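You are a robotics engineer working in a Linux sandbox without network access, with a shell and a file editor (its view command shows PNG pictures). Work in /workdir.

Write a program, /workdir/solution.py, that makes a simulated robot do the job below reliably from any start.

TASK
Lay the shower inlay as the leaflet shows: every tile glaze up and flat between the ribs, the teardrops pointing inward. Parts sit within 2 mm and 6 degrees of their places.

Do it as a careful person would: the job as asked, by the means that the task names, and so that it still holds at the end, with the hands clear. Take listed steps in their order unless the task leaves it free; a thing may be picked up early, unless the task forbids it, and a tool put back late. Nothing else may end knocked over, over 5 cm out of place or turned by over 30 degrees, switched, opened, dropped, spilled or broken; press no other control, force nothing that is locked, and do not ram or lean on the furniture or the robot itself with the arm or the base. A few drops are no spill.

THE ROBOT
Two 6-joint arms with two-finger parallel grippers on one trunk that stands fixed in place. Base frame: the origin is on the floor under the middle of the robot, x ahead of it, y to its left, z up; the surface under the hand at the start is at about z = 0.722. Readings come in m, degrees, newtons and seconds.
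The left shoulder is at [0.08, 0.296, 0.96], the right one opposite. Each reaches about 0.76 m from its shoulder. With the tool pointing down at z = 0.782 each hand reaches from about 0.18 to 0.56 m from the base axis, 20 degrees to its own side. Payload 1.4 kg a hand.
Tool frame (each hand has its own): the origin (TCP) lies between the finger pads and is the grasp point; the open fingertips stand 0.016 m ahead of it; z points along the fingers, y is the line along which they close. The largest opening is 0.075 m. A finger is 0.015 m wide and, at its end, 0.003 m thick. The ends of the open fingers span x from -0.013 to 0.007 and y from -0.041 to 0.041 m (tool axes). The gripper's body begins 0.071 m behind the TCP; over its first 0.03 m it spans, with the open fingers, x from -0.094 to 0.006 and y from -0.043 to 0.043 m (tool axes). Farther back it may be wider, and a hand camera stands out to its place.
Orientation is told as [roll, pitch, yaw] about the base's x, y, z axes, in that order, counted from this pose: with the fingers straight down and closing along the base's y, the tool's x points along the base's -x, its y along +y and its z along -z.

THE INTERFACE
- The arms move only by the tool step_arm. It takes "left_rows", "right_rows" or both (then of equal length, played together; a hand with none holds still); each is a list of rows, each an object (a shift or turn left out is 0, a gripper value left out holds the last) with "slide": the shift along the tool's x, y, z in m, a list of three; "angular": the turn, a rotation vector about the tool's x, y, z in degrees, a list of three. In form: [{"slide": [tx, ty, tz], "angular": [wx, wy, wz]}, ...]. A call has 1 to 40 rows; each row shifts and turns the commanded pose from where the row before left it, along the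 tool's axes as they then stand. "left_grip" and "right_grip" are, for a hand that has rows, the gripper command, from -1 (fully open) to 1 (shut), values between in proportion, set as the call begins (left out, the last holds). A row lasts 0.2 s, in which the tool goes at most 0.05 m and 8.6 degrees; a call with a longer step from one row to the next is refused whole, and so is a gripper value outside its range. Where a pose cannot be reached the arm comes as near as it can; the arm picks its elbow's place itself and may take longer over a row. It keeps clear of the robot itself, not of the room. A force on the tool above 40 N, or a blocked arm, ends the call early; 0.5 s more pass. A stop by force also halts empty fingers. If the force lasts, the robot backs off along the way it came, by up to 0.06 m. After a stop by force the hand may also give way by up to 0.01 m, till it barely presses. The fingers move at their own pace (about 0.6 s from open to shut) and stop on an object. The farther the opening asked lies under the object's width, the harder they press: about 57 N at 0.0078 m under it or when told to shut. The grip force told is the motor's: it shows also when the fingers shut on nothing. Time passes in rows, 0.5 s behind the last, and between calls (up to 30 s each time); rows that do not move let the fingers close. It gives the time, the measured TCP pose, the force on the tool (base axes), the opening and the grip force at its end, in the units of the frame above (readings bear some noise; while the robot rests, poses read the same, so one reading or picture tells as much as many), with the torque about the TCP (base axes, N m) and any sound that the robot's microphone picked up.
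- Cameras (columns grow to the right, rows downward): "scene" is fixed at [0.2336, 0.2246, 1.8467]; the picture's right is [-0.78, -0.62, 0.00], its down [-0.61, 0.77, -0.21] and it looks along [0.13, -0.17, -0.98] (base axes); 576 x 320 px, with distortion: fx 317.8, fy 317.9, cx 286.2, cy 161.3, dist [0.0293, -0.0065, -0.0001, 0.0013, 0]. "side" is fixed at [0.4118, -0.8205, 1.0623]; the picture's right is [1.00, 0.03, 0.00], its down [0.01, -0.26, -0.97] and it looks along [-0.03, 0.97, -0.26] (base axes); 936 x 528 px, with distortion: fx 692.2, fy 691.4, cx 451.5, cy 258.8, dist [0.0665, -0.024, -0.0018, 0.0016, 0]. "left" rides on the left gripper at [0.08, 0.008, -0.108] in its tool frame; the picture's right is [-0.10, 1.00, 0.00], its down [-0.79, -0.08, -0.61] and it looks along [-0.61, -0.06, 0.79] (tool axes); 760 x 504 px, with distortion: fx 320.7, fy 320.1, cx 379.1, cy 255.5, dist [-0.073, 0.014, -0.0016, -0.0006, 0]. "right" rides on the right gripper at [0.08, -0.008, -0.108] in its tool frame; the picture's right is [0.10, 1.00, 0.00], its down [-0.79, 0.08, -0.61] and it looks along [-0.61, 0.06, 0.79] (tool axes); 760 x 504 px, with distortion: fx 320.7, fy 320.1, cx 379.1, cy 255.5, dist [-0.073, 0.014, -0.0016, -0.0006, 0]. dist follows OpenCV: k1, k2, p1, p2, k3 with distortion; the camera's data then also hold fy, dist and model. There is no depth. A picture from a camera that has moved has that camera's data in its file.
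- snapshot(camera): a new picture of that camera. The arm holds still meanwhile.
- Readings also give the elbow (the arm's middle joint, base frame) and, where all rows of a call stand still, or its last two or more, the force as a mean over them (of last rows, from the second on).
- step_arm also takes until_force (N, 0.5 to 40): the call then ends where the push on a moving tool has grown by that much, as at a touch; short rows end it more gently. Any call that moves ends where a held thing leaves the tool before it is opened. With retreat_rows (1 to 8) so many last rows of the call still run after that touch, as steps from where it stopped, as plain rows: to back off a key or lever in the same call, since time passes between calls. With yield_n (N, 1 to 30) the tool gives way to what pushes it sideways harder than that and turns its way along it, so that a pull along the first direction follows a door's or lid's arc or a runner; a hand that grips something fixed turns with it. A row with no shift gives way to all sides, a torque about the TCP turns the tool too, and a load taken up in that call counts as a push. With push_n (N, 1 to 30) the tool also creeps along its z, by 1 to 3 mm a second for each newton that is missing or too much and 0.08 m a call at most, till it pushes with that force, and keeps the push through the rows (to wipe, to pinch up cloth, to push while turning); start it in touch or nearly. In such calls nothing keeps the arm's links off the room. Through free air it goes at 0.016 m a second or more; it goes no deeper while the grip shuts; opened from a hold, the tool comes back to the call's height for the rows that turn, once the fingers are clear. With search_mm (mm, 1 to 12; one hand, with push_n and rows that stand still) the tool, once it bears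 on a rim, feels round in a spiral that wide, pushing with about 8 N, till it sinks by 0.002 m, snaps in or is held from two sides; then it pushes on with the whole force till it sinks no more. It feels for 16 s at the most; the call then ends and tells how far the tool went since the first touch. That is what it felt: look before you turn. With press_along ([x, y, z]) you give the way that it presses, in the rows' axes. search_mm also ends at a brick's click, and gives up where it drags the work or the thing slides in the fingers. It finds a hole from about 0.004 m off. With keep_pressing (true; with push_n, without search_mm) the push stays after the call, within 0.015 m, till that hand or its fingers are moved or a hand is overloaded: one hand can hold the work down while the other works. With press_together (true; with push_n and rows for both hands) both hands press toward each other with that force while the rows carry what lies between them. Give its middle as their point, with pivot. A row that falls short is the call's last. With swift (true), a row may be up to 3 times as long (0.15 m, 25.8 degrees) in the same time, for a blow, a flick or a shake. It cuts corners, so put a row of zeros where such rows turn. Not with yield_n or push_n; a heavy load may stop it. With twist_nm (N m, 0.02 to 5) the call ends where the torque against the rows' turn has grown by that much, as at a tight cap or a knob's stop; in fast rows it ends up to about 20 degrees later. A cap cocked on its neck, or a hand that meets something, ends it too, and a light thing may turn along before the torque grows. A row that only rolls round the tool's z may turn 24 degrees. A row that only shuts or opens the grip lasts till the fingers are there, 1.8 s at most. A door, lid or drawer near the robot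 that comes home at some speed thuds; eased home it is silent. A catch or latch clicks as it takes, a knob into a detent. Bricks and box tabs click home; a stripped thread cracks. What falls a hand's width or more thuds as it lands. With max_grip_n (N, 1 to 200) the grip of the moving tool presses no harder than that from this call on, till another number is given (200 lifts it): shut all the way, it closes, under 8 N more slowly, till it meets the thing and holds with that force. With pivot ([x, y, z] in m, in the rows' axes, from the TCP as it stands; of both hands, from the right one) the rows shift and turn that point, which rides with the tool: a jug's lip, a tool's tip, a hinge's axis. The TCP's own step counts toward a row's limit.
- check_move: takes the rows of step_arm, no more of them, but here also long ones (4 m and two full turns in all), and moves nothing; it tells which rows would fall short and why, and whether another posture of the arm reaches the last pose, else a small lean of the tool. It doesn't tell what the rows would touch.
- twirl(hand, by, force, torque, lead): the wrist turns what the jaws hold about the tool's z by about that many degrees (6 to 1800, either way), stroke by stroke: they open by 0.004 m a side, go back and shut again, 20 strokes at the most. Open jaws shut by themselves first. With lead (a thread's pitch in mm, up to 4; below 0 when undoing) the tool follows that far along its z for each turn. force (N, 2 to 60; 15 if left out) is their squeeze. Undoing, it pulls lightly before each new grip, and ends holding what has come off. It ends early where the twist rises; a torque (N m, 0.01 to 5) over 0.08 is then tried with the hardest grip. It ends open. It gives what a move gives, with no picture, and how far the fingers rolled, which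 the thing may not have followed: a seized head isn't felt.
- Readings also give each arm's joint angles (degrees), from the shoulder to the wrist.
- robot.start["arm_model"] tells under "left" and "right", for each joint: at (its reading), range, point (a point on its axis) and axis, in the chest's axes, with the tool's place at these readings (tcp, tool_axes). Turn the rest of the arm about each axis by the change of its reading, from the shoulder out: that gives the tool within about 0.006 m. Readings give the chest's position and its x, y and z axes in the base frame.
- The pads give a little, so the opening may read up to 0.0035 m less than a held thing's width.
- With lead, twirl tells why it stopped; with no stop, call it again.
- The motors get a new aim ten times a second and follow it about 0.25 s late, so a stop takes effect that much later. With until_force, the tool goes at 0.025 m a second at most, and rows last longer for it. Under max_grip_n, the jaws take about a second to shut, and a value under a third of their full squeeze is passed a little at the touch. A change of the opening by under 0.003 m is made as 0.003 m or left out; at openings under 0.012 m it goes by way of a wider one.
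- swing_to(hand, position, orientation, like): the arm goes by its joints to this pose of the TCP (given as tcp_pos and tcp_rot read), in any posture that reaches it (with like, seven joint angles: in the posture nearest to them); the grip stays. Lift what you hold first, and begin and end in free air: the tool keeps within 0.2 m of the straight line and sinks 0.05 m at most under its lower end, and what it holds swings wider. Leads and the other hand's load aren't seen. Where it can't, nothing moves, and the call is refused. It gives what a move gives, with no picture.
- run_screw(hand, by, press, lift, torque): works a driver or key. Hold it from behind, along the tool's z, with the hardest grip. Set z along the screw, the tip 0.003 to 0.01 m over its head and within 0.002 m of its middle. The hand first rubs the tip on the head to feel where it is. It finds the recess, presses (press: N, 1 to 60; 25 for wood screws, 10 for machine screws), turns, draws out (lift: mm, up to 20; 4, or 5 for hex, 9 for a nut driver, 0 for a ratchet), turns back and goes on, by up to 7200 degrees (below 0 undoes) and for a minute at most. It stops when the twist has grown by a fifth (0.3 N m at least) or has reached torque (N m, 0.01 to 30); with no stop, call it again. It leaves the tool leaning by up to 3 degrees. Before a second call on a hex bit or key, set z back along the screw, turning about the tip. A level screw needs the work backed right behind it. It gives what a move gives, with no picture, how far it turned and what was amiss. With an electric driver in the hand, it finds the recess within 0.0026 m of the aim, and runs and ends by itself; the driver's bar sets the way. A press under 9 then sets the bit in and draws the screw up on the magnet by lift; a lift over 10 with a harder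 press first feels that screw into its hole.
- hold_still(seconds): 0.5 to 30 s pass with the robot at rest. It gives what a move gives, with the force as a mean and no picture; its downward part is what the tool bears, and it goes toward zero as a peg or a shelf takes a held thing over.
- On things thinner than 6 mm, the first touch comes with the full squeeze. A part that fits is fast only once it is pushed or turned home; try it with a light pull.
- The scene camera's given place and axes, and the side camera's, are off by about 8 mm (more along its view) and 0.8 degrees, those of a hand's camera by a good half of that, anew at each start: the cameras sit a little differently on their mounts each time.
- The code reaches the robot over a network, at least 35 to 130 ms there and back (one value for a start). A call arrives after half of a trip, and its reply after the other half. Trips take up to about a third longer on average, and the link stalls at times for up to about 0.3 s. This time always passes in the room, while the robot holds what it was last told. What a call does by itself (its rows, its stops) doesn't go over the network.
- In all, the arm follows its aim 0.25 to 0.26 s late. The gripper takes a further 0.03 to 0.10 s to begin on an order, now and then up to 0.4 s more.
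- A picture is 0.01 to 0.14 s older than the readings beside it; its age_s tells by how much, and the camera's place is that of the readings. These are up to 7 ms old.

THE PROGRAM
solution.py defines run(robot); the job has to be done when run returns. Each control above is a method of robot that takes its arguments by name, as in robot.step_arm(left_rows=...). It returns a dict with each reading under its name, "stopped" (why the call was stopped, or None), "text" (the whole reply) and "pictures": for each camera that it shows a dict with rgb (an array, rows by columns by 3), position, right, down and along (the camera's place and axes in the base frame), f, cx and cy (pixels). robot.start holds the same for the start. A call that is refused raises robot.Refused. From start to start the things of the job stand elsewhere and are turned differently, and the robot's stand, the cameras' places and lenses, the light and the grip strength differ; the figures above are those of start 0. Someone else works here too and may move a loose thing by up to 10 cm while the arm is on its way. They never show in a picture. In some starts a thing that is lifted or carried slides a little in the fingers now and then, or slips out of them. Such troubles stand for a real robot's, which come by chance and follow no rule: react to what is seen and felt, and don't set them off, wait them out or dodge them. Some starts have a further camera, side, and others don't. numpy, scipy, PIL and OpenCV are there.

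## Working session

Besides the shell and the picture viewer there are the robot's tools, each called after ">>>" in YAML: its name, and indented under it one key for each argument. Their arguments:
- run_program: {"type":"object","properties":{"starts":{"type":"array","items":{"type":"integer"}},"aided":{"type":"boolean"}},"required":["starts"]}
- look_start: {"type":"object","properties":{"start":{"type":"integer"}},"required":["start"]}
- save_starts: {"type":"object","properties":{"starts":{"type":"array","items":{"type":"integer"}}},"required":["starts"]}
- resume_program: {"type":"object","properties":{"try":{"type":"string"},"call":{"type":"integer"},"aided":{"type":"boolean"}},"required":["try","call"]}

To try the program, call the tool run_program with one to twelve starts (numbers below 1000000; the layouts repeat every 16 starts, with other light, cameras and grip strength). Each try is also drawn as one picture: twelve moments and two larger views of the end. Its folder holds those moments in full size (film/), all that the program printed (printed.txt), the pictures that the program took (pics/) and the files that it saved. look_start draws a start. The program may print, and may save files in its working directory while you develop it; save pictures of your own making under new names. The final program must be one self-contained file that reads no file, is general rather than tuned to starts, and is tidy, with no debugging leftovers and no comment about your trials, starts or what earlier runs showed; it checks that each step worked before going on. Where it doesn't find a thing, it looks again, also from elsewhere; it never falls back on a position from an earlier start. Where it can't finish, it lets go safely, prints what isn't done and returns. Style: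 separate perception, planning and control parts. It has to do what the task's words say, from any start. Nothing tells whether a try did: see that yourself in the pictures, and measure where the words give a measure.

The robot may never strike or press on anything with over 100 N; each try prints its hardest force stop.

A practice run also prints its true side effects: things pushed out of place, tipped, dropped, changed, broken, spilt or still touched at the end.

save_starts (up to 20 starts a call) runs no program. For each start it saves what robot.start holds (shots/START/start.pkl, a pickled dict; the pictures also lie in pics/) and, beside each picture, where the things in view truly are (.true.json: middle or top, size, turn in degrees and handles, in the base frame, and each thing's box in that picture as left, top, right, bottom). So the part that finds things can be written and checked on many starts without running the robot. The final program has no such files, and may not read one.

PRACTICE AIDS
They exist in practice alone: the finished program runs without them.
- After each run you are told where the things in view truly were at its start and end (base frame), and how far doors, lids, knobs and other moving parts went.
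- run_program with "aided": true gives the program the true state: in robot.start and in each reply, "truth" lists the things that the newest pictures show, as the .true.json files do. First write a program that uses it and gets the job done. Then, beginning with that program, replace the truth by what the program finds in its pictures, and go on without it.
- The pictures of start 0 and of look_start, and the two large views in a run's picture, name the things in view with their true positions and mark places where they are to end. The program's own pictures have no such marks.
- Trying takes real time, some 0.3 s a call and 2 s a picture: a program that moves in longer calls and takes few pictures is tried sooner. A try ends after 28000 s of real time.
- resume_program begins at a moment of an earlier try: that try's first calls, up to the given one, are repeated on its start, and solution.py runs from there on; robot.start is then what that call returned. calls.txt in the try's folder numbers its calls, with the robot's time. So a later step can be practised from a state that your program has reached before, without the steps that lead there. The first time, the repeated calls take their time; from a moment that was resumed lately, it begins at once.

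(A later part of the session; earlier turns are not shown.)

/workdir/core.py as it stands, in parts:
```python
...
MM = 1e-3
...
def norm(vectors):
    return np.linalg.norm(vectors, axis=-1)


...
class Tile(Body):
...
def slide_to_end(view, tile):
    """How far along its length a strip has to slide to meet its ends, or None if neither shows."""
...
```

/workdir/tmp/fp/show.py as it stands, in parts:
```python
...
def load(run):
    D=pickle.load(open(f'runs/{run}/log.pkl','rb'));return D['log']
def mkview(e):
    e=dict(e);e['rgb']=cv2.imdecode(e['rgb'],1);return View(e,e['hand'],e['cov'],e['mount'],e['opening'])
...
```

```bash
cd /workdir; cat src/50_kinematics.py src/60_paths.py; cat show.py
```

```text
# ======================================================================================
# Planning: the arm's kinematics and its errors
# ======================================================================================

HAND_IN_TOOL = pose(np.diag([-1.0, 1, -1]), (5 * MM, 0, 15.9 * MM))
BEAM = np.array([0.16, 0.428, 0.855])


class Arm:
    """Closed-form kinematics of one arm, for the hand's poses as the robot reads them."""

    LOW = np.array([-140, -80, 12, -86, -80, -116]) * DEG
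    HIGH = np.array([140, 112, 157, 86, 80, 116]) * DEG
    BEND = 13.76 * DEG

    def __init__(self, start, side):
        model = start["arm_model"][side]
        points, axes = np.array(model["point"]), np.array(model["tool_axes"])
        self.base = points[0] * [1, 1, 0] + start["chest position"]
        self.offset = norm((points[1] - points[0])[:2])
        wrist = points[6] + axes[2] * ((points[5] - points[6]) @ axes[2])
        self.links = norm(np.diff([points[1], points[3], points[4], wrist], axis=0))
        self.wrist = apply(invert(HAND_IN_TOOL), axes @ (wrist - model["tcp"]))

    def _plane(self, hands):
        """The arm's heading, and in its plane the hand's turn, its pitch and the forearm's end."""
        turn, last = hands[..., :3, :3], self.links[2]
        wrist = hands[..., :3, 3] + turn @ self.wrist - self.base
        heading = np.arctan2(wrist[..., 1], wrist[..., 0])
        turn = attitude(-heading) @ turn
        pitch = np.arctan2(-turn[..., 0, 2], -turn[..., 2, 2]) % (2 * np.pi)
        out = norm(wrist[..., :2]) - self.offset - last * np.sin(pitch)
        return heading, turn, pitch, out, wrist[..., 2] - last * np.cos(pitch)

    def stretch(self, hands):
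        """By how far a pose lies beyond the straight arm."""
        return np.hypot(*self._plane(hands)[3:]) - self.links[:2].sum()

    def joints(self, hands):
        """Heading, shoulder, elbow, and the wrist's pitch, sway and roll."""
        upper, fore, _ = self.links
        heading, turn, pitch, out, up = self._plane(hands)
        cosine = (out ** 2 + up ** 2 - upper ** 2 - fore ** 2) / (2 * upper * fore)
        elbow = np.arccos(np.clip(cosine, -1, 1))
        shoulder = np.arctan2(out, up) - np.arctan2(fore * np.sin(elbow), upper + fore * np.cos(elbow))
        level = np.cos(pitch)[..., None] * turn[..., 0, :] - np.sin(pitch)[..., None] * turn[..., 2, :]
        return np.stack([heading, shoulder, elbow, pitch - shoulder - elbow - self.BEND,
                         np.arcsin(np.clip(-turn[..., 1, 2], -1, 1)),
                         np.arctan2(level[..., 1], -level[..., 0])], -1)

    def hands(self, joints):
        heading, shoulder, elbow, pitch, sway, roll = np.moveaxis(joints, -1, 0)
        angles = np.stack([shoulder, shoulder + elbow, shoulder + elbow + pitch + self.BEND], -1)
        out, up = self.offset + np.sin(angles) @ self.links, np.cos(angles) @ self.links
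        wrist = self.base + np.stack([out * np.cos(heading), out * np.sin(heading), up], -1)
        turn = attitude(heading, np.pi - angles[..., 2]) @ attitude(0.0, 0.0, sway) @ attitude(roll)
        return pose(turn, wrist - turn @ self.wrist)

    def nearest(self, hands, margin=0.0, bend=0.0):
        """The poses that come of keeping every joint this far from its limits, and the elbow bent."""
        joints = self.joints(hands)
        low, high = self.LOW + margin, self.HIGH - margin
        low = np.where(np.arange(6) == 2, np.maximum(low, bend), low)
        joints += (np.clip(joints, low, high) - joints)[..., 2:3] * [0, -0.5, 1, -0.5, 0, 0]
        return self.hands(np.clip(joints, low, high))

    def margin(self, hands):
        """How far the tightest joint is from its limit; below zero the pose is out of reach."""
        joints = self.joints(hands)
        return np.minimum(joints - self.LOW, self.HIGH - joints).min(-1)

    def error_basis(self, hands):
        """How each error of the arm twists the hand, and each error's usual size.

        The errors are the base's and the hand's misplacement and, for each joint, an offset,
        a sag under gravity, a wave over its turn and its play. The last twelve are short-lived.
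        """
        joints = self.joints(hands)
        heading, shoulder, elbow, pitch = np.moveaxis(joints[..., :4], -1, 0)
        tip, turn = hands[..., :3, 3], hands[..., :3, :3]
        facing = attitude(heading)
        out, side, up = np.moveaxis(facing, -1, 0)

        def along(angle):
            return out * np.sin(angle)[..., None] + up * np.cos(angle)[..., None]

        def hinge(axis, point):
            return np.concatenate([axis, np.cross(axis, tip - point)], -1)

        def slide(axis):
            return np.concatenate([0 * axis, axis], -1)

        last = shoulder + elbow + pitch + self.BEND
        points = [self.base + 0 * tip, self.base + self.offset * out]
        for length, angle in zip(self.links, (shoulder, shoulder + elbow, last)):
            points.append(points[-1] + length * along(angle))
        points.append(points[-1])
        axes = [up, side, side, side, along(last + np.pi / 2), turn[..., 2]]
        hinges = [hinge(axis, point) for axis, point in zip(axes, points)]
        masses = [(1.3, (points[1] + points[2]) / 2), (1.0, (points[2] + points[3]) / 2),
                  (0.85, (points[3] + points[4]) / 2), (0.7, tip + turn @ [0.035, 0, 0.105])]
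        world = [axis + 0 * tip for axis in np.eye(3)]
        columns = [(hinge(axis, self.base), size) for axis, size in zip(world, (0.008, 0.008, 0.03))]
        columns += [(slide(axis), size) for axis, size in zip(world, (0.02, 0.02, 0.004))]
        for axis in np.moveaxis(turn, -1, 0):
            columns += [(hinge(axis, tip), 0.006), (slide(axis), 0.0015)]
        for k, (twist, size) in enumerate(zip(hinges, (0.02, 0.02, 0.02, 0.045, 0.035, 0.035))):
            columns += [(twist, size)] + [(twist * wave(joints[..., k, None]), 0.008)
                                          for wave in (np.sin, np.cos)]
            if 0 < k < 5:
                load = sum(9.8 * mass * np.cross(centre - points[k], axes[k])[..., 2]
                           for mass, centre in masses[k - 1:])
                columns.append((twist * load[..., None], 0.003 if k < 3 else 0.01))
        columns += zip(hinges, np.array([0.1, 0.04, 0.05, 0.08, 0.08, 0.12]) * DEG)
        columns += [(hinge(axis, tip), 0.1 * DEG) for axis in world]
        columns += [(slide(axis), 0.45 * MM) for axis in world]
        return np.stack([twist for twist, _ in columns], -1), np.array([size for _, size in columns])


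class Calibration:
    """A Kalman filter that learns where the hand truly is for a pose that the robot reads."""

    def __init__(self, arm, reading):
        self.arm, self.reading = arm, reading
        self.sizes = arm.error_basis(reading)[1]
        self.errors = np.zeros(len(self.sizes))
        self.covariance = np.diag(self.sizes ** 2)

    def moved(self, reading):
        travel = np.abs(self.arm.joints(reading) - self.arm.joints(self.reading))
        distance = norm(twist_between(self.reading, reading) * [0.15, 0.15, 0.15, 1, 1, 1])
        kept = np.ones(len(self.errors))
        kept[-12:-6] = np.exp(-travel / (0.6 * DEG) - distance / 0.05)
        kept[-6:] = 0.97 * np.exp(-distance / 0.08)
        self.errors *= kept
        self.covariance = self.covariance * np.outer(kept, kept) + np.diag((1 - kept ** 2) * self.sizes ** 2)
        self.reading = reading

    def _twists(self, readings):
        return self.arm.error_basis(readings)[0] @ self.errors

    def true(self, reading):
        return displace(reading, self._twists(reading))

    def uncertainty(self):
        basis = self.arm.error_basis(self.reading)[0]
        return basis @ self.covariance @ basis.T

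    def to_read(self, hands):
        """The poses to ask for so that the hand truly comes to these."""
        readings = hands
        for _ in range(2):
            twists = self._twists(readings)
            back = Rotation.from_rotvec(-twists[..., :3].reshape(-1, 3)).as_matrix()
            readings = pose(back.reshape(hands.shape[:-2] + (3, 3)) @ hands[..., :3, :3],
                            hands[..., :3, 3] - twists[..., 3:])
        return readings

    def learn(self, view):
        """Take in a view's fitted pose, whose fit began from this filter's forecast."""
        basis = self.arm.error_basis(self.reading)[0]
        forecast = basis @ self.covariance @ basis.T
        gain = self.covariance @ basis.T @ np.linalg.inv(forecast)
        self.errors += gain @ (twist_between(self.reading, view.hand) - basis @ self.errors)
        self.covariance -= gain @ (forecast - view.covariance) @ gain.T
        self.covariance = (self.covariance + self.covariance.T) / 2


# ======================================================================================
# Planning: ways and viewpoints
# ======================================================================================

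def polar(hand, where):
    """A pose as heading, distance and height of the fingertips, and yaw, lean and roll."""
    out = where[:2, 3] - hand.arm.base[:2]
    heading = np.arctan2(out[1], out[0])
    yaw, lean, roll = angles_of(where)
    return np.array([heading, norm(out), where[2, 3], wrap(yaw - heading), lean, roll])


def from_polar(hand, values):
    heading, distance, height, yaw, lean, roll = np.moveaxis(np.asarray(values), -1, 0)
    x, y = hand.arm.base[:2]
    position = np.stack([x + distance * np.cos(heading), y + distance * np.sin(heading), height], -1)
    return pose(attitude(heading + yaw, lean, roll), position)


def route(hand, start, end, pace):
    """Poses to ask for on a way round the shoulder, drawn in where the arm would not reach."""
    first, last = polar(hand, start), polar(hand, end)
    part = np.linspace(0, 1, 41)[:, None]
    path = hand.calibration.to_read(from_polar(hand, first + part * (last - first)))
    room = trunk_clearance(path)
    path[:, 0, 3] += np.maximum(np.minimum(np.interp(part[:, 0], (0, 1), room[[0, -1]]), 0.02) - room, 0)
    margins = np.clip(hand.arm.margin(path[[0, -1]]), 0, 6 * DEG)
    bulge = 25 * DEG * np.sin(np.pi * part) * min(norm((end - start)[:2, 3]) / 0.2, 1)
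    bend = np.minimum(np.interp(part, (0, 1), hand.arm.joints(path[[0, -1]])[:, 2]) + bulge, 45 * DEG)
    path = hand.arm.nearest(path, np.interp(part, (0, 1), margins), bend)
    steps = np.array([twist_between(*pair) for pair in zip(path, path[1:])])
    swing = np.abs(np.diff(hand.arm.joints(path)[:, :4], axis=0)).max(1)
    rows = np.max([norm(steps[:, 3:]) / pace, norm(steps[:, :3]) / (7.5 * DEG), swing / (5 * DEG)], axis=0)
    length = np.r_[0, np.cumsum(rows)]
    count = int(1.5 * length[-1]) + 2
    time = np.arange(1, count + 1) / count
    index = np.interp(time * time * (3 - 2 * time) * length[-1], length, np.arange(41))
    whole = np.minimum(index.astype(int), 39)
    return [displace(path[k], steps[k] * (i - k)) for i, k in zip(index, whole)]


def viewpoint(hand, point, distance, yaw, lean, farthest):
    """A pose within reach, near this yaw and lean, that shows the point clear of the fingers."""
    options = np.array(list(itertools.product(
        np.arange(-180, 180, 15), np.arange(-20, 51, 10), np.arange(-30, 31, 10)))) * DEG
    turns = attitude(yaw + options[:, 0], *options[:, 1:].T)
    gaze = np.array([np.sin(15 * DEG), 0, -np.cos(15 * DEG)])
    hands = pose(turns, point - turns @ (hand.mount[:3, 3] + distance * gaze))
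    hands[:, 0, 3] -= np.maximum(jut(hands) - farthest, 0)
    sights = point - (hands @ hand.mount)[:, :3, 3]
    slant, astray = (np.arccos(np.minimum((unit(sights) * way).sum(1), 1)) for way in ((0, 0, -1), turns @ gaze))
    readings = hand.calibration.to_read(hands)
    cost = slant + astray + 0.25 * np.abs(options[:, 0]) + 0.8 * np.abs(options[:, 1] - lean)
    cost += 30 * np.maximum(8 * DEG - hand.arm.margin(readings), 0)
    cost += 100 * np.maximum(TABLE + 0.05 - hands[:, 2, 3], 0)
    cost += 100 * np.maximum(0.015 - trunk_clearance(readings), 0)
    return hands[cost.argmin()]


def trunk_clearance(readings):
    """How far the balls round the gripper and its camera stay from the beam that bears the arms."""
    balls = np.array([[-79, 0, 137, 26], [28, 0, 78, 70], [83, 34, 77, 34], [83, -34, 77, 34]]) * MM
    centres = balls[:, :3] @ readings[..., :3, :3].swapaxes(-1, -2) + readings[..., None, :3, 3]
    beyond = np.abs(centres) - BEAM
    return (norm(np.maximum(beyond, 0)) + np.minimum(beyond.max(-1), 0) - balls[:, 3]).min(-1)


def hand_points(opening):
    """Points on the outside of the fingers, and on the lower corners of the body and camera."""
    finger = np.array([[-1.3, 2.7, 0], [0, 0, 0], [6.5, 3, 2.5], [13, 0, 5], [13, 3.5, 5],
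                       [-1.3, 4.4, 10], [8, 4.4, 10], [17.5, 4.4, 10], [17.5, 0, 10],
                       [-1.3, 6, 20], [12, 6, 20], [26.5, 6, 20], [-1.3, 7.6, 29],
                       [34.5, 7.6, 29], [49.5, 14, 46], [-1.5, 23, 66]]) * MM + [0, opening / 2, 0]
    body = np.array([[-1, 43, 85], [50, 43, 85], [99, 43, 85], [99, 0, 85],
                     [-92, 25, 108], [-92, 0, 108]]) * MM
    half = np.r_[finger, body]
    return np.r_[half, half * [1, -1, 1]]


def clearance(hands, points, obstacles):
    """The least distance, roughly, from these points of each hand to the table or an obstacle."""
    points = points @ hands[..., :3, :3].swapaxes(-1, -2) + hands[..., None, :3, 3]
    least = points[..., 2] - TABLE + MM
    low = least < 0.06
    near, gaps = points[low], least[low]
    first, last = near[:, :2].min(0, initial=9) - 0.01, near[:, :2].max(0, initial=-9) + 0.01
    for outline, top in obstacles:
        if (outline.max(0) > first).all() and (outline.min(0) < last).all():
            gaps = np.minimum(gaps, np.maximum(-depth_inside(outline, near[:, :2]), near[:, 2] - top))
    least[low] = gaps
    return least.min(-1)


def jut(hands):
    """How far ahead the gripper comes, measured along the slope of the leaflet behind the tiles."""
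    parts = np.array([[0, 0, 0], [99, 43, 85], [99, -43, 85], [0, 43, 85], [0, -43, 85], [-92, 0, 108]]) * MM
    points = parts @ hands[..., :3, :3].swapaxes(-1, -2) + hands[..., None, :3, 3]
    return (points[..., 0] - 0.55 * (points[..., 2] - TABLE)).max(-1)


from core import *
import pickle,sys
np.set_printoptions(suppress=True,linewidth=200,precision=2)
U=np.r_[[57.3]*3,[1e3]*3]
def load(run):
    D=pickle.load(open(f'runs/{run}/log.pkl','rb'));return D['log']
def mkview(e):
    e=dict(e);e['rgb']=cv2.imdecode(e['rgb'],1);return View(e,e['hand'],e['cov'],e['mount'],e['opening'])
def outline(im,v,kind,T,col,k=1,o0=(0,0)):
    t=Tile(kind,T);o=tile_outline(t.shape);n=20
    o=np.concatenate([np.linspace(a,b,n) for a,b in zip(o,np.roll(o,-1,0))])
    p=v.pixels_of(apply(T,np.c_[o,np.full(len(o),t.height)]))
    cv2.polylines(im,[np.round(((p-o0+.5)*k-.5)*16).astype(np.int32)],True,col,1,cv2.LINE_AA,4)
def panel(e,n,crop=None,k=1,draw=True):
    v=mkview(e);x0,y0,w,h=crop or (0,0,760,504)
    im=cv2.resize(v.rgb[y0:y0+h,x0:x0+w],None,fx=k,fy=k,interpolation=cv2.INTER_CUBIC if k>1 else cv2.INTER_AREA)
    if draw:
        for kind,T,sc,*_ in e['loose']:
            if share_in_view(v,Tile(kind,T))>.1: outline(im,v,kind,T,(255,0,255) if sc>.6 else (0,255,255),k,(x0,y0))
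        for kind,T,sc,*_ in e['extra']+([e['load']] if e['load'] else []): outline(im,v,kind,T,(255,0,0),k,(x0,y0))
    cv2.putText(im,str(n),(4,18),0,.6,(255,255,0),2);return im
if __name__=='__main__':
    L=load(sys.argv[1]);ns=[int(x) for x in sys.argv[2].split(',')];mode=sys.argv[3] if len(sys.argv)>3 else 'f'
    crop,k,c={'f':(None,.66,3),'c':((230,0,300,340),1.25,4),'z':((280,130,200,200),2,4),'F':(None,1,2)}[mode[0]]
    ims=[panel(L[n],n,crop,k,'n' not in mode) for n in ns];c=min(c,len(ims))
    while len(ims)%c: ims.append(ims[0]*0)
    cv2.imwrite('tmp/v.png',np.vstack([np.hstack(ims[i:i+c]) for i in range(0,len(ims),c)])[...,::-1])
```

```bash
cd /workdir; python show.py 022_start40 46,50,51,65 F; cat c4.py
```

```text
# zoom on the near end of a held strip with model edges
from show import *
ims=[]
for a in sys.argv[1:]:
    run,ns=a.split(':');L=load(run if '_' in run else '020_start'+run)
    for n in map(int,ns.split(',')):
        e=L[n];v=mkview(e);T=e['load'][1];end=np.sign((invert(T)@v.camera())[0,3])
        tip=apply(T,(end*.1125,0,.012));c=v.pixels_of(tip);h=45;k=190/h
        M=np.array([[1/k,0,c[0]-h],[0,1/k,c[1]-h]])
        im=cv2.warpAffine(v.rgb,M,(380,380),flags=cv2.INTER_CUBIC|cv2.WARP_INVERSE_MAP)
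        bodies=[Tile('green',T),Body(TRAY_MODEL,e['tray'])];E=Edges(v,bodies,[])
        for q,o in zip((v.project(E.points)-c+h)*k,E.owner): cv2.circle(im,tuple(np.round(q).astype(int)),1,(255,0,0) if o==0 else (0,255,255),-1)
        for zz in (0,.0143):
            for yy in (-.0071,.0071):
                q=(v.pixels_of(apply(T,(end*.1125,yy,zz)))-c+h)*k;cv2.drawMarker(im,tuple(np.round(q).astype(int)),(255,0,255),cv2.MARKER_CROSS,9,1)
        r=apply(invert(e['tray'])@T,(end*.1125,0,0))/MM
        cv2.putText(im,f'{run}:{n} {r.round(1)}',(4,14),0,.45,(255,255,0),1);ims.append(im)
c=4
while len(ims)%c: ims.append(ims[0]*0)
cv2.imwrite('tmp/v.png',np.vstack([np.hstack(ims[i:i+c]) for i in range(0,len(ims),c)])[...,::-1])
```

View /workdir/tmp/v.png

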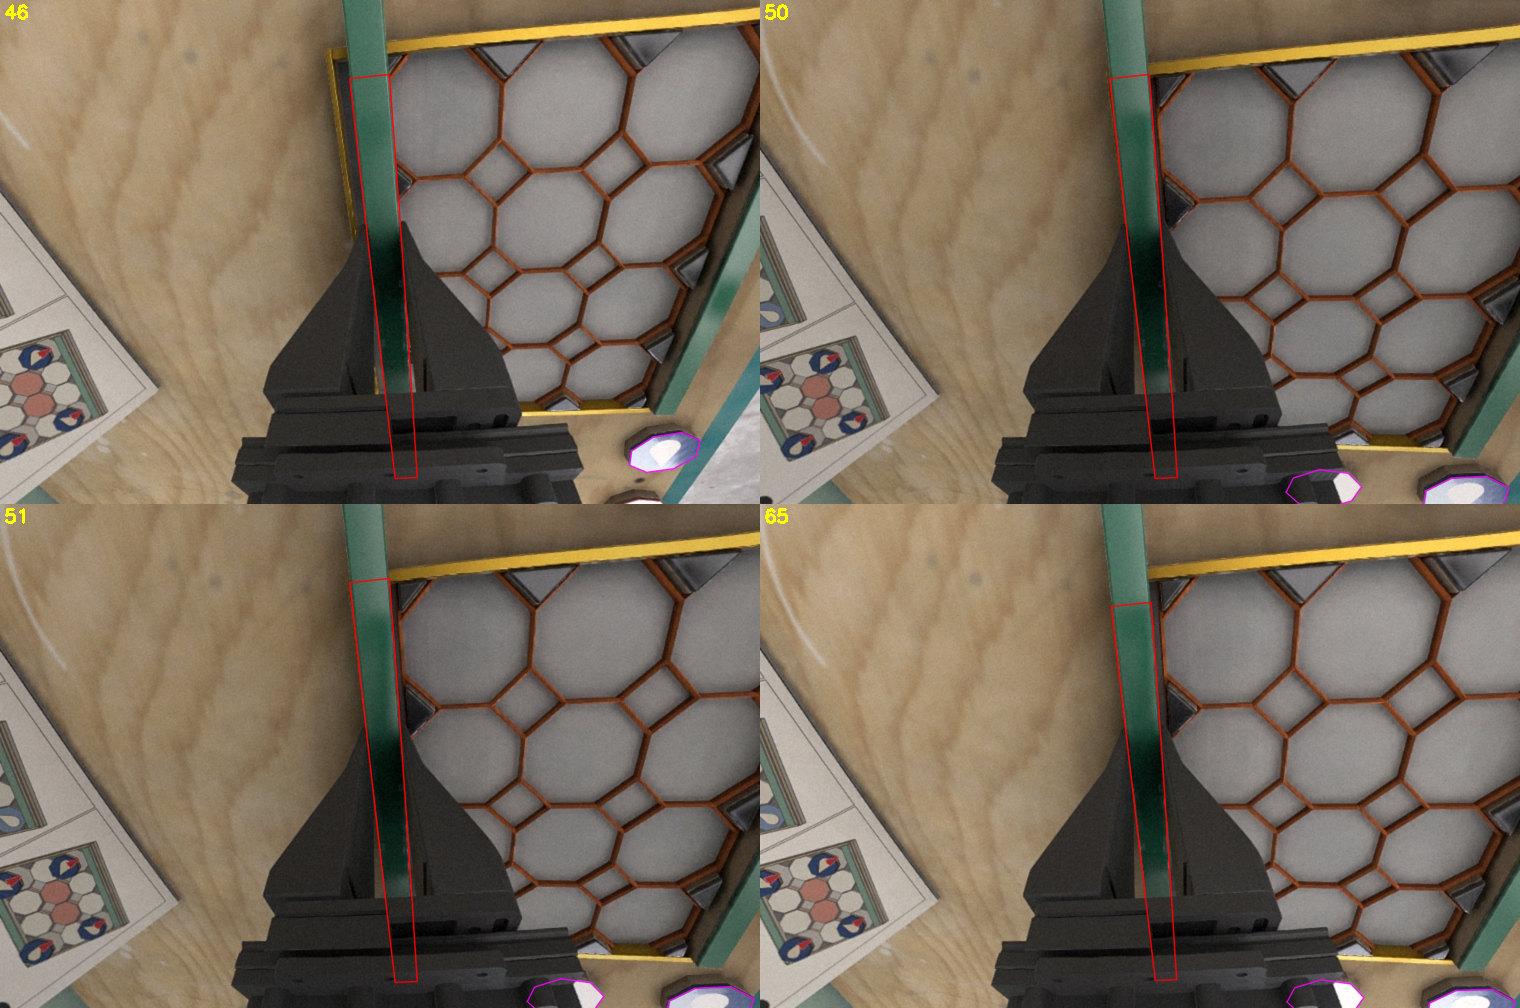

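```bash
cd /workdir; python show.py 022_start40 31,38,41,42,43,45 f; cat src/42_strays.py
```

```text
# ======================================================================================
# Perception: tiles that lie on other things
# ======================================================================================

def surface(bodies, points):
    """The height of the uppermost thing at each point of the table."""
    far = 100.0
    above = pose(np.diag([1.0, -1, -1]), (0, 0, far))
    depth = first_hits(solids_of(bodies, above), points[:, :2] * [1, -1] / (far - TABLE))[1]
    return np.maximum(far - depth, TABLE)


def lay_on(tile, bodies):
    """The pose in which a tile, let down where it is, comes to rest on these bodies."""
    underside = np.r_[face_grid(tile.shape, 0.9 * MM)[0], side_points(tile.shape, 50).reshape(-1, 2)]
    centre, along = tile.pose[:2, 3], tile.pose[:3, 0]
    where = flat(*centre, TABLE, np.arctan2(along[1], along[0]))
    for _ in range(2):
        points = carry_outline(where, underside)
        points = np.c_[points - centre, surface(bodies, points)]
        planes = ConvexHull(np.r_[points, [[0, 0, 0]]]).equations
        planes = planes[planes[:, 2] > 0.5]
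        heights = -planes[:, 3] / planes[:, 2]
        up = planes[heights.argmin(), :3]
        side = unit(np.cross(up, along))
        where = pose(np.c_[np.cross(side, up), side, up], (*centre, heights.min()))
    return where


def misfits(view, guesses, bodies):
    """How badly each guess at a tile, and last no tile at all, explains the colours round its edge.

    Each guess splits the picture by what should show where; the right one leaves the parts most
    even. The figures are zero if the tile is out of view.
    """
    first, camera = guesses[0], view.camera()
    spots, inside = face_grid(first.shape, (0.5 if first.shape == "dot" else 0.7) * MM, 5 * MM)
    spots = spots[inside < 5 * MM]
    points = apply(first.pose, np.c_[spots, np.full(len(spots), first.height)])
    tint, shows = view.tints_at(points)
    if shows.mean() < 0.25:
        return np.zeros(len(guesses) + 1)
    tint, rays = tint[shows], apply(invert(camera), points[shows])
    rays, solids = rays[:, :2] / rays[:, 2:], solids_of(bodies, camera)
    hit, depth = first_hits(solids, rays)
    behind, splits = materials_of(solids, hit), []
    for guess in guesses:
        own = solids_of([guess], camera)
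        hit, near = first_hits(own, rays)
        splits.append(np.where(near < depth, np.where(hit == 1, -1, materials_of(own, hit)), behind))

    def unevenness(part):
        scatter = (np.abs(part - np.median(part, axis=0)).sum(0) + 1) / (len(part) + 5)
        return len(part) * np.log(scatter + [0.02, 0.02, 0.05]).sum()

    return np.array([sum(unevenness(tint[split == label]) for label in np.unique(split))
                     for split in splits + [behind]]) / len(spots)


class Seating:
    """Gathers from pictures whether a tile sits in its place, has just missed it or is not there."""

    def __init__(self, kind, place, bodies):
        outline = tile_outline(SHAPES[kind])
        lever = norm(outline - np.roll(outline, 1, axis=0)).max() / 2

        def near(miss, shifts):
            changes = [shift(*way) for way in circle(miss, shifts)]
            changes += [flat(0, 0, 0, s * miss / lever) for s in (-1, 1)]
            return [Tile(kind, place @ change) for change in changes]

        self.place = place
        self.seated = [Tile(kind, place)] + near(0.5 * MM, 4)
        self.missed = [tile.twin(lay_on(tile, self._round(bodies)))
                       for tile in near(2.2 * MM, 8) + near(4.5 * MM, 8)]
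        self.misfits, self.scores, self.turns, self.headings = 0.0, [], [], []

    def _round(self, bodies):
        return [body for body in bodies if norm((body.pose - self.place)[:2, 3]) > 8 * MM]

    def _nearest_miss(self):
        return self.missed[self.misfits[len(self.seated):-1].argmin()]

    def weigh(self, view):
        bodies = self._round(view.bodies)
        self.misfits += misfits(view, self.seated + self.missed, bodies) * view.on_tray
        tile = self.seated[0] if self.lead() > -0.12 else self._nearest_miss()
        tile = tile.twin(spread=spread(0.5, 6, 0.6, 0.4))
        fit(view, [tile], bodies, reaches=(4, 3, 2.5, 2), hold_camera=True)
        if view.on_tray and tile.seen >= 12:
            self.scores.append(tile.score)
            self.turns.append(angles_of(invert(self.place) @ tile.pose)[0])
            self.headings.append(drop_heading(view, tile) if tile.kind == "blue" else None)

    def lead(self):
        """By how much a seated tile explains the pictures better than one that missed."""
        return self.misfits[len(self.seated):-1].min() - self.misfits[:len(self.seated)].min()

    def perched(self, least):
        """The tile as it rests on a rib, or None if it is square in its pocket with this lead."""
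        turn = np.median(self.turns or [0.0])
        if self.lead() > -0.2 and abs(turn) > 3.7 * DEG:
            return self.seated[0].twin(self.place @ flat(0, 0, 2 * MM, turn))
        return self._nearest_miss() if self.lead() < least else None

    def is_there(self):
        return max(self.scores, default=0) > 0.5 and self.misfits[-1] > self.misfits[:-1].min() + 0.2

    def is_plain(self):
        return self.is_there() and not self.perched(0.15) and not self.wrong_turn()

    def wrong_turn(self):
        """By how much a teardrop points astray."""
        return Counter(turn for turn in self.headings + [0.0] if turn is not None).most_common(1)[0][0]


def unexpected(view, top, wanted):
    """For each cell: how much better its colour suits a material than what should be there."""
    camera, palette = view.camera(), tints(np.array(list(COLOURS.values())))
    palette -= palette[MATERIALS.index("wood")]
    cells = np.argwhere(top.valid)
    rays = apply(invert(camera), np.c_[top.point(cells), np.full(len(cells), top.height)])
    solids, tint = solids_of(view.bodies, camera), top.tints[top.valid]
    known = materials_of(solids, first_hits(solids, rays[:, :2] / rays[:, 2:])[0])
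    for material in np.flatnonzero(np.bincount(known) > 400):
        palette[material] = np.median(tint[known == material], axis=0)
    distances = norm((tint[:, None] - palette) * [1, 1, 0.4])
    lead = distances[np.arange(len(known)), known] - distances[:, MATERIALS.index(wanted)]
    evidence = np.zeros(top.valid.shape, np.float32)
    evidence[top.valid] = np.clip(lead / 0.12, -1, 1)
    return evidence


def guess_strays(view, top, kind, fallen):
    """Rough poses, on the top view's plane, of patches that have a tile's size and colour."""
    shape = SHAPES[kind]
    evidence = unexpected(view, top, "bare" if fallen else kind)
    reach = int(SIZES[shape][0] / 2 / top.step) + 6
    cells = np.mgrid[-reach:reach + 1, -reach:reach + 1].transpose(1, 2, 0) * top.step
    yaws, merits = np.arange(60 if shape == "strip" else 1) * 3 * DEG, []
    for yaw in yaws:
        inside = depth_inside(tile_outline(shape), cells @ attitude(yaw)[:2, :2])
        face, ring = inside > 0, (inside < -3 * MM) & (inside > -9 * MM)
        merits.append(cv2.filter2D(evidence, -1, face / face.sum(), borderType=0)
                      - cv2.filter2D(np.maximum(evidence, 0), -1, ring / ring.sum(), borderType=0) / 2)
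    merit, best = np.max(merits, axis=0), np.argmax(merits, axis=0)
    return [flat(*top.point(cell), top.height, yaws[best[tuple(cell)]])
            for cell in peaks(merit, 0.12, 15)[:6]]


def settle(view, tile):
    """Let a tile down on the things under it while its top keeps its place in the picture."""
    eye, top = view.camera()[:3, 3], apply(tile.pose, (0, 0, tile.height))
    for _ in range(2):
        tile.pose = lay_on(tile, view.bodies)
        now = apply(tile.pose, (0, 0, tile.height))
        tile.pose = shift(*(eye + (top - eye) * (eye - now)[2] / (eye - top)[2] - now)) @ tile.pose


def fit_stray(view, tile):
    """Fit a tile that lies on other things, from a rough pose."""
    for reaches, deviation in (((7, 5, 4, 3), spread(2, 5, 4, 0.5)), ((4, 3, 2, 2), spread(2, 3, 2, 0.7))):
        settle(view, tile)
        tile.spread = deviation * ([0.1, 0.1, 1, 1, 1, 0.2] if tile.on_table() else 1)
        if tile.shape == "strip":
            tile.pose = tile.pose @ shift(slide_to_end(view, tile) or 0.0)
        else:
            tile.pose = tile.pose @ flat(0, 0, 0, outline_yaw(view, tile))
        fit(view, [tile], view.bodies, reaches=reaches, hold_camera=True)
    return tile


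def fit_near(view, kind, place):
    """Fit a tile that sits in a place or has just missed it."""
    seating = Seating(kind, place, view.bodies)
    seating.weigh(view)
    tile = (seating.perched(0) or seating.seated[0]).twin(spread=spread(1, 1, 1, 0.5))
    fit(view, [tile], view.bodies, hold_camera=True)
    return tile


def shows_well(view, tile):
    """Whether a tile is near, and enough of it is in view to tell where it lies."""
    share = share_in_view(view, tile)
    an_end = tile.shape == "strip" and share > 0.4 and slide_to_end(view, tile) is not None
    return sight_range(view, tile.middle()) < 0.5 and (share > 0.7 or an_end)


def find_stray(view, kind, places):
    """A tile of this kind that lies on other things, on its side or tilted in a place, or None."""
    top, strip = TopView(view, FLOOR + 16 * MM, 2 * MM, radius=0.3), SHAPES[kind] == "strip"
    tiles, found = [fit_near(view, kind, place) for place in places if strip], []
    for fallen in (False, True)[:1 + strip]:
        for where, turn in itertools.product(guess_strays(view, top, kind, fallen), (0, np.pi)[:1 + fallen]):
            tile = Tile(kind, where, fallen=fallen)
            tile.pose = where @ flat(0, 0, -tile.height, turn)
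            tiles.append(fit_stray(view, tile))
    for tile in tiles:
        gain = np.diff(misfits(view, [tile], view.bodies))[0]
        heading = drop_heading(view, tile) if kind == "blue" else 0.0
        if (tile.score > (0.78 if strip else 0.72) and gain > 0.15 and shows_well(view, tile)
                and heading is not None and (glaze_kind(view, tile) == kind) != tile.fallen):
            tile.pose = tile.pose @ flat(0, 0, 0, heading)
            found.append((gain + tile.score, tile))
    return max(found, key=lambda pair: pair[0], default=(0, None))[1]
```

View /workdir/tmp/v.png

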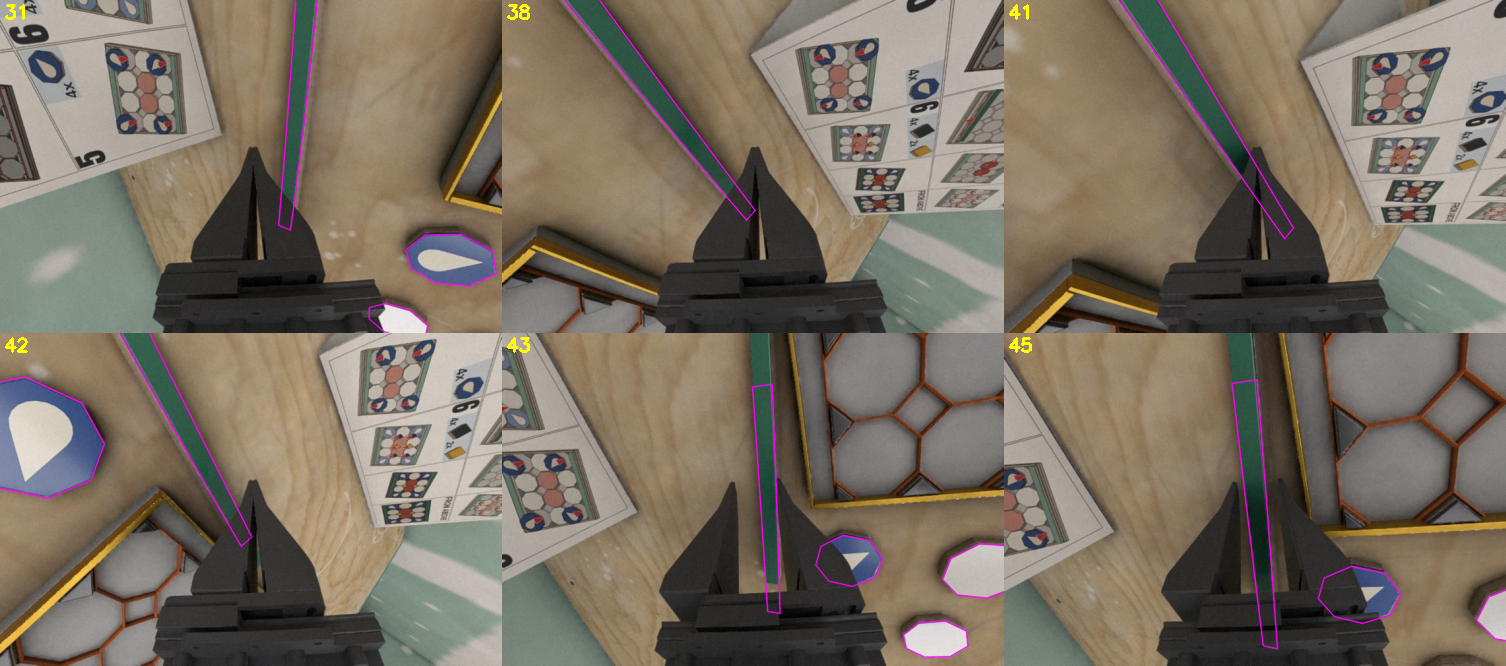

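```bash
cd /workdir; cat src/40_detect.py
```

```text
# ======================================================================================
# Perception: finding things
# ======================================================================================

class TopView:
    """A view redrawn as seen from above on a level plane; rows run along x, columns along y."""

    def __init__(self, view, height, step, radius=0.42):
        camera = view.camera()
        above = camera[2, 3] - height
        radius = min(radius, 2.6 * above)
        self.height, self.step, self.corner = height, step, camera[:2, 3] - radius
        line = np.arange(0, 2 * radius, step, dtype=np.float32) - np.float32(radius)
        x, y = np.meshgrid(line, line, indexing="ij")
        sight = np.stack([x, y, np.full_like(x, -above)], -1) @ camera[:3, :3].astype(np.float32)
        pixels = view.project(sight)
        self.valid = view.is_free(pixels) & (sight[..., 2] > 0.02) & (np.hypot(x, y) < radius)
        self.rgb = pick_pixels(cv2.GaussianBlur(view.rgb, (0, 0), 0.8), pixels).astype(np.float32)
        self.tints = tints(self.rgb) - view.wood

    def point(self, cell):
        return self.corner + np.asarray(cell) * self.step

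    def cell(self, point):
        return (np.asarray(point)[..., :2] - self.corner) / self.step


def disc(diameter):
    return cv2.getStructuringElement(cv2.MORPH_ELLIPSE, (diameter, diameter))


def tray_stencil(yaw, scale, step):
    half, fine = int(0.17 / step), 4
    image = np.zeros(((2 * half + 1) * fine,) * 2, np.float32)
    for solid in TRAY_MODEL.solids:
        if solid.edges:
            cells = (solid.corners @ attitude(yaw).T)[:, 1::-1] * scale / step + half + 0.5
            cv2.fillConvexPoly(image, cv2.convexHull((cells * fine).astype(np.int32)), 1.0)
    image = cv2.resize(image, None, fx=1 / fine, fy=1 / fine, interpolation=cv2.INTER_AREA)
    image = cv2.GaussianBlur(image, (0, 0), 1.0)
    return unit((image - image.mean()).ravel()).reshape(image.shape)


def guess_trays(view):
    """Likely poses of the tray, from the thin coloured lines of its ribs and rim."""
    top = TopView(view, FLOOR + RIDGE, MM)
    tones = top.rgb @ OPPONENT.T
    lines = cv2.morphologyEx(norm(tones[..., 1:]), cv2.MORPH_TOPHAT, disc(11))
    lines = np.minimum(lines, 30) * cv2.erode(top.valid.astype(np.uint8), disc(7))
    lines = cv2.resize(lines, None, fx=0.5, fy=0.5, interpolation=cv2.INTER_AREA)
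    margin = int(0.17 / (2 * MM))
    lines = np.pad(cv2.GaussianBlur(lines, (0, 0), 1.0), margin)
    eye, guesses = view.camera()[:3, 3], []
    for yaw, scale in itertools.product(np.arange(-90, 90, 4.5) * DEG, (0.94, 1, 1.06)):
        match = cv2.matchTemplate(lines, tray_stencil(yaw, scale, 2 * MM), cv2.TM_CCORR)
        cell = np.array(np.unravel_index(match.argmax(), match.shape))
        middle = eye + (np.r_[top.point(2 * cell + 0.5), FLOOR] - eye) / scale
        guesses.append((match.max(), flat(*middle, yaw)))
    return [where for _, where in sorted(guesses, key=lambda guess: -guess[0])[:4]]


def peaks(merit, floor, apart):
    best = (merit > floor) & (merit == cv2.dilate(merit, np.ones((apart, apart))))
    cells = np.argwhere(best)
    return cells[np.argsort(-merit[best])][:14]


def guess_tiles(top):
    """Shapes and rough poses of patches that have a tile's size and lie on bare wood."""
    tint = top.tints
    unlike = np.clip((norm(tint[..., :2]) - 0.08) / 0.1, 0, 1)
    unlike = np.maximum(unlike, np.clip((-tint[..., 2] - 0.7) / 0.3, 0, 1)) * top.valid

    def share(image, kernel):
        kernel = kernel.astype(np.float32) / kernel.sum()
        seen = cv2.filter2D(top.valid.astype(np.float32), -1, kernel, borderType=0)
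        total = cv2.filter2D(image.astype(np.float32), -1, kernel, borderType=0)
        return total / np.maximum(seen, 1e-3), seen

    guesses = []
    for shape, bright in (("octagon", 0), ("dot", 1)):
        size = SIZES[shape][0]
        line = np.arange(-int(0.9 * size / top.step) - 3, int(0.9 * size / top.step) + 4) * top.step
        radius = np.hypot(*np.meshgrid(line, line))
        ring = (radius > 0.55 * size + 4 * MM) & (radius < 0.55 * size + 12 * MM)
        inside, seen = share(unlike, radius < 0.5 * size)
        merit = (inside - share(unlike, ring)[0]) * (seen > 0.7)
        guesses += [(shape, top.point(cell), None) for cell in peaks(merit, 0.42, 13)]
    green = ((tint[..., 0] < -0.3) & (tint[..., 1] < 0.1 - 0.25 * tint[..., 0]) & top.valid)
    count, labels, stats, _ = cv2.connectedComponentsWithStats(green.astype(np.uint8))
    for label in np.flatnonzero(stats[:, cv2.CC_STAT_AREA] * top.step ** 2 > 600 * MM ** 2):
        points = top.point(np.argwhere(labels == label))
        axes = np.linalg.svd(points - points.mean(0), full_matrices=False)[2]
        low, high = np.percentile(points @ axes.T, (0.3, 99.7), axis=0)
        length, width = high - low
        if width < 24 * MM and 55 * MM < length < 250 * MM:
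            guesses.append(("strip", (low + high) / 2 @ axes, np.arctan2(axes[0, 1], axes[0, 0])))
    return guesses


def face_tints(view, tile, points):
    """The tints at points of a tile's glaze, and which of these points show."""
    return view.tints_at(apply(tile.pose, np.c_[points, np.full(len(points), tile.height)]))


def circle(radius, count=48):
    angle = np.linspace(0, 2 * np.pi, count, endpoint=False)
    return radius * np.c_[np.cos(angle), np.sin(angle)]


def glaze_kind(view, tile):
    """Which glaze a tile has, by its tint beside the wood's; glare only makes it paler."""
    points = circle(5 * MM if tile.shape == "dot" else 0.41 * tile.width) * [tile.length / tile.width, 1]
    tint, shows = face_tints(view, tile, points)
    if shows.mean() < (0.15 if tile.shape == "strip" else 0.4):
        return None
    redder, bluer, lighter = np.median(tint[shows], axis=0)
    if tile.shape == "strip":
        return "green" if redder < -0.15 and bluer < 0.18 else None
    if tile.shape == "dot":
        if bluer < -0.1 and lighter > -0.4:
            return "yellow"
        return "black" if -0.35 < redder < 0.05 and 0.08 < bluer < 0.55 and lighter < 0.1 else None
    if redder > 0.05:
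        return "red"
    if bluer > 0.5 or drop_heading(view, tile) is not None:
        return "blue"
    return "white" if lighter > 0 and bluer > 0.1 and shows.mean() > 0.6 else None


def drop_heading(view, tile):
    """The turn from a blue tile's x to its teardrop's tip, or None where that is unclear."""
    points = np.concatenate([circle(radius) for radius in np.arange(4, 23, 2) * MM])
    tint, shows = face_tints(view, tile, points)
    if shows.mean() < 0.6:
        return None
    turns, matches = np.arange(8) * 45 * DEG, []
    for turn in turns:
        x, y = (points[shows] @ attitude(turn)[:2, :2]).T / MM
        drop = (np.hypot(x + 8.5, y) < 12) | ((x > -4) & (np.abs(y) < 0.445 * (21 - x)))
        matches.append(np.corrcoef(drop, -tint[shows, 1])[0, 1])
    second, best = np.sort(matches)[-2:]
    return turns[np.argmax(matches)] if best > max(0.7, second + 0.1) else None


def outline_yaw(view, tile):
    """The turn about the vertical at which the glaze's outline meets the strongest edges."""
    rim = side_points(tile.shape, 7, 0.4 * MM).reshape(-1, 2)
    turns = np.arange(12) / 12 * 2 * np.pi / SYMMETRY[tile.shape]
    merits = []
    for turn in turns:
        frame = tile.pose @ flat(0, 0, tile.height, turn)
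        sides = [view.pixels_of(apply(frame, np.c_[rim + side * unit(rim), 0 * rim[:, 0]]))
                 for side in (-1.2 * MM, 1.2 * MM)]
        inner, outer = pick_pixels(view.tones, np.array(sides))
        merits.append((norm(inner - outer) * view.is_free(sides[1])).sum())
    return turns[np.argmax(merits)]


def lies_on_wood(view, tile):
    """Whether enough of the tile shows, with bare wood on every side that shows."""
    rim, least = side_points(tile.shape, 10), {"dot": 0.8, "octagon": 0.5, "strip": 0.15}[tile.shape]
    if face_tints(view, tile, rim.reshape(-1, 2))[1].mean() < least:
        return False
    bare = []
    for side in rim:
        around = prism(side + 13 * MM * unit(side.mean(0)), 0, tile.height)
        tint, shows = view.tints_at(apply(tile.pose, around))
        like = (norm(tint[:, :2]) < 0.16).reshape(2, -1).any(0)[shows.reshape(2, -1).all(0)]
        bare.append(like.mean() if len(like) > 2 else 1.0)
    return min(bare[1::2]) > 0.3 if tile.shape == "strip" else np.mean(bare) > 0.4


def slide_to_end(view, tile):
    """How far along its length a strip has to slide to meet its ends, or None if neither shows."""
    half, beyond = round(tile.length / 2 / MM), 7
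    line = np.arange(-3 * half, 3 * half + 1) * MM
    tint, shows = face_tints(view, tile, np.c_[line, 0 * line])
    green, bare = np.minimum(-0.2, 0.05 - tint[:, 1]) - tint[:, 0], 0.065 - norm(tint[:, :2] - (-0.03, 0.12))
    alike = np.clip((bare if tile.fallen else green) / 0.05, -1, 1) * shows
    window = np.pad(np.ones(2 * half + 1), beyond, constant_values=-1)
    best = np.argmax(np.correlate(alike, window, "valid"))
    covered = alike[best:best + len(window)] * window
    ends = covered[:2 * beyond].mean(), covered[-2 * beyond:].mean()
    return line[best + beyond + half] if max(ends) > 0.55 and min(ends) > -0.1 else None


def find_tiles(view, tray):
    """The tiles that lie on the table in this view."""
    top = TopView(view, TABLE + 10 * MM, 2 * MM)
    eye, tiles = view.camera()[:3, 3], []
    for shape, point, yaw in guess_tiles(top):
        height = SIZES[shape][2]
        seen_at = 0.8 * height if yaw is None else height
        point = point + (eye[:2] - point) * (seen_at - 10 * MM) / (eye[2] - TABLE - 10 * MM)
        where = flat(*point, TABLE, yaw or 0.0)
        if (np.abs(invert(tray.pose) @ where)[:2, 3] < OUTER + 4 * MM).all():
            continue
        sample = {"strip": "green", "octagon": "white", "dot": "black"}[shape]
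        tile = Tile(sample, where, spread(0.3, 10, 4, 0.3))
        fit(view, [tile], reaches=(5, 3), hold_camera=True)
        slide, turn = (0, outline_yaw(view, tile)) if yaw is None else (slide_to_end(view, tile), 0.0)
        if slide is None:
            continue
        tile.pose = tile.pose @ flat(slide, 0, 0, turn)
        fit(view, [tile], reaches=(3, 2), hold_camera=True)
        least = 0.72 if shape == "dot" else 0.86
        if tile.score < least or tile.seen < 10 or not lies_on_wood(view, tile):
            continue
        kind = glaze_kind(view, tile)
        turn = drop_heading(view, tile) if kind == "blue" else 0.0
        if kind and turn is not None:
            tiles.append(Tile(kind, tile.pose @ flat(0, 0, 0, turn)))
            tiles[-1].score = tile.score
    kept = []
    for tile in sorted(tiles, key=lambda tile: (tile.shape == "dot", -tile.score)):
        if all(gap_between(tile.footprint(), other.footprint()) > -5 * MM for other in kept):
            kept.append(tile)
    return kept
```

```bash
cd /workdir; cat > g1.py <<'EOF'
from show import *
import re,glob
for d in sorted(glob.glob('runs/02[012]_start*')):
    run=d[5:]
    try: L=load(run)
    except Exception as ex: print(run,ex);continue
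    txt=open(d+'/log.txt').read();out=[]
    for m in re.finditer(r'PLAN (take|drag) green(!?) \w+ [\d.]+ \[([^\]]*)\].*\n(?:[^#]*)#(\d+)',txt):
        n=int(m[4]);e=L[n];v=mkview(e);p=np.array(m[3].split(),float)*MM
        c=[(norm(T[:3,3]-p),T,sc,f) for k,T,sc,*f in e['loose'] if k=='green']
        if not c: out.append(f'{n}:gone');continue
        dd,T,sc,f=min(c,key=lambda x:x[0])
        if dd>.05: out.append(f'{n}:far');continue
        t=Tile('green',T,fallen=bool(f and f[0]));s=slide_to_end(v,t)
        out.append(f"{n}{m[1][0]}:{'None' if s is None else round(s/MM)}/{sc:.2f}")
    print(run,' '.join(out))
EOF
python g1.py
```

```text
020_start30 12t:None/0.13 13t:0/1.00 28t:-1/1.00 85t:-1/1.00
020_start31 15t:0/1.00 28t:None/0.34 30d:None/1.00 34d:-1/1.00 38t:-1/1.00
020_start32 13t:0/1.00 24t:-1/1.00
020_start33 11t:0/1.00 23d:0/1.00 30t:0/1.00 38t:-1/1.00
020_start34 12t:0/1.00 22t:0/1.00
020_start35 14t:0/1.00 23t:0/1.00
020_start36 9t:0/1.00 20t:0/1.00 26t:0/1.00
020_start37 8t:0/1.00 27d:None/1.00 31t:2/1.00
020_start38 9t:-1/1.00 21d:None/1.00 25t:0/1.00 27t:0/1.00 64t:0/1.00 102t:0/1.00 143t:0/1.00 462t:0/0.99
020_start39 23t:-1/1.00 83t:-1/1.00 86t:0/1.00 127t:0/1.00 140t:None/0.95 142t:-2/1.00 149t:0/1.00
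020_start40 11t:-2/1.00 17t:0/1.00 28d:None/1.00 34d:None/1.00 39t:0/1.00
020_start41 13t:0/1.00 23t:0/1.00
021_start30 12t:0/0.90 22t:0/1.00 36t:1/1.00
021_start31 15t:2/1.00 29t:-2/1.00 45:gone 52:gone 58:gone 65:gone 79:gone 86:gone 88t:1/0.54 116t:None/0.58 119t:-39/0.69
021_start33 11t:0/1.00 37d:0/1.00 43t:0/1.00 52t:-1/1.00
021_start37 9t:0/1.00 20d:None/0.90 25t:0/0.92
021_start38 10t:-1/1.00 24d:None/1.00 32t:0/1.00
021_start39 19t:0/1.00 25t:0/1.00 36t:-1/1.00 43t:0/1.00
021_start40 10t:-2/1.00 16t:0/1.00 25d:None/1.00 31t:0/0.97
021_start43 11t:1/1.00 13:far 15t:0/1.00 25t:-1/1.00 31t:0/1.00
021_start45 15t:0/1.00 32:far 38:far 44:far 50:far 56t:-1/1.00 68d:None/0.95 74d:None/1.00 82t:1/1.00 88t:0/1.00
021_start46 11t:0/1.00 17t:0/1.00 28t:-1/1.00
021_start47 13t:0/1.00 29:far 35:far 41:far 47:far 53t:-1/1.00 79t:0/0.90 89t:0/1.00 98t:0/0.42 100t:-2/0.82 101t:-1/0.97 116:far 124:far 130:far 137:far 144t:-10/0.49
021_start49 11t:0/1.00 22t:0/1.00 30t:0/1.00
022_start30 12t:-1/1.00 21t:0/1.00 33d:-1/0.84 40t:-1/1.00 63t:-1/1.00
022_start31 22d:0/1.00 27t:0/1.00 42d:0/1.00 46t:-1/0.99
022_start33 11d:0/1.00 18t:0/1.00 27t:0/1.00 39d:None/1.00 46t:-1/0.98 53:gone 75t:1/0.88
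022_start37 10t:0/1.00 24d:None/1.00 29t:23/0.65
022_start40 10t:-2/1.00 16t:0/1.00 31d:None/1.00 38d:None/1.00 43t:None/0.66 67t:1/0.97 68t:1/0.88
022_start43 10t:0/1.00 21t:-1/1.00 27t:0/1.00
022_start45 16d:1/1.00 21d:0/1.00 26t:0/1.00 32t:0/1.00 42d:0/1.00 46t:0/1.00
022_start46 12t:-1/1.00 18t:0/1.00 28d:0/1.00 32t:0/1.00 55t:-1/1.00
022_start47 12d:0/1.00 17t:0/1.00 30d:0/1.00 35t:-1/1.00
022_start49 11t:0/1.00 21t:0/1.00 33d:None/1.00 37t:1/1.00 38t:1/1.00
```

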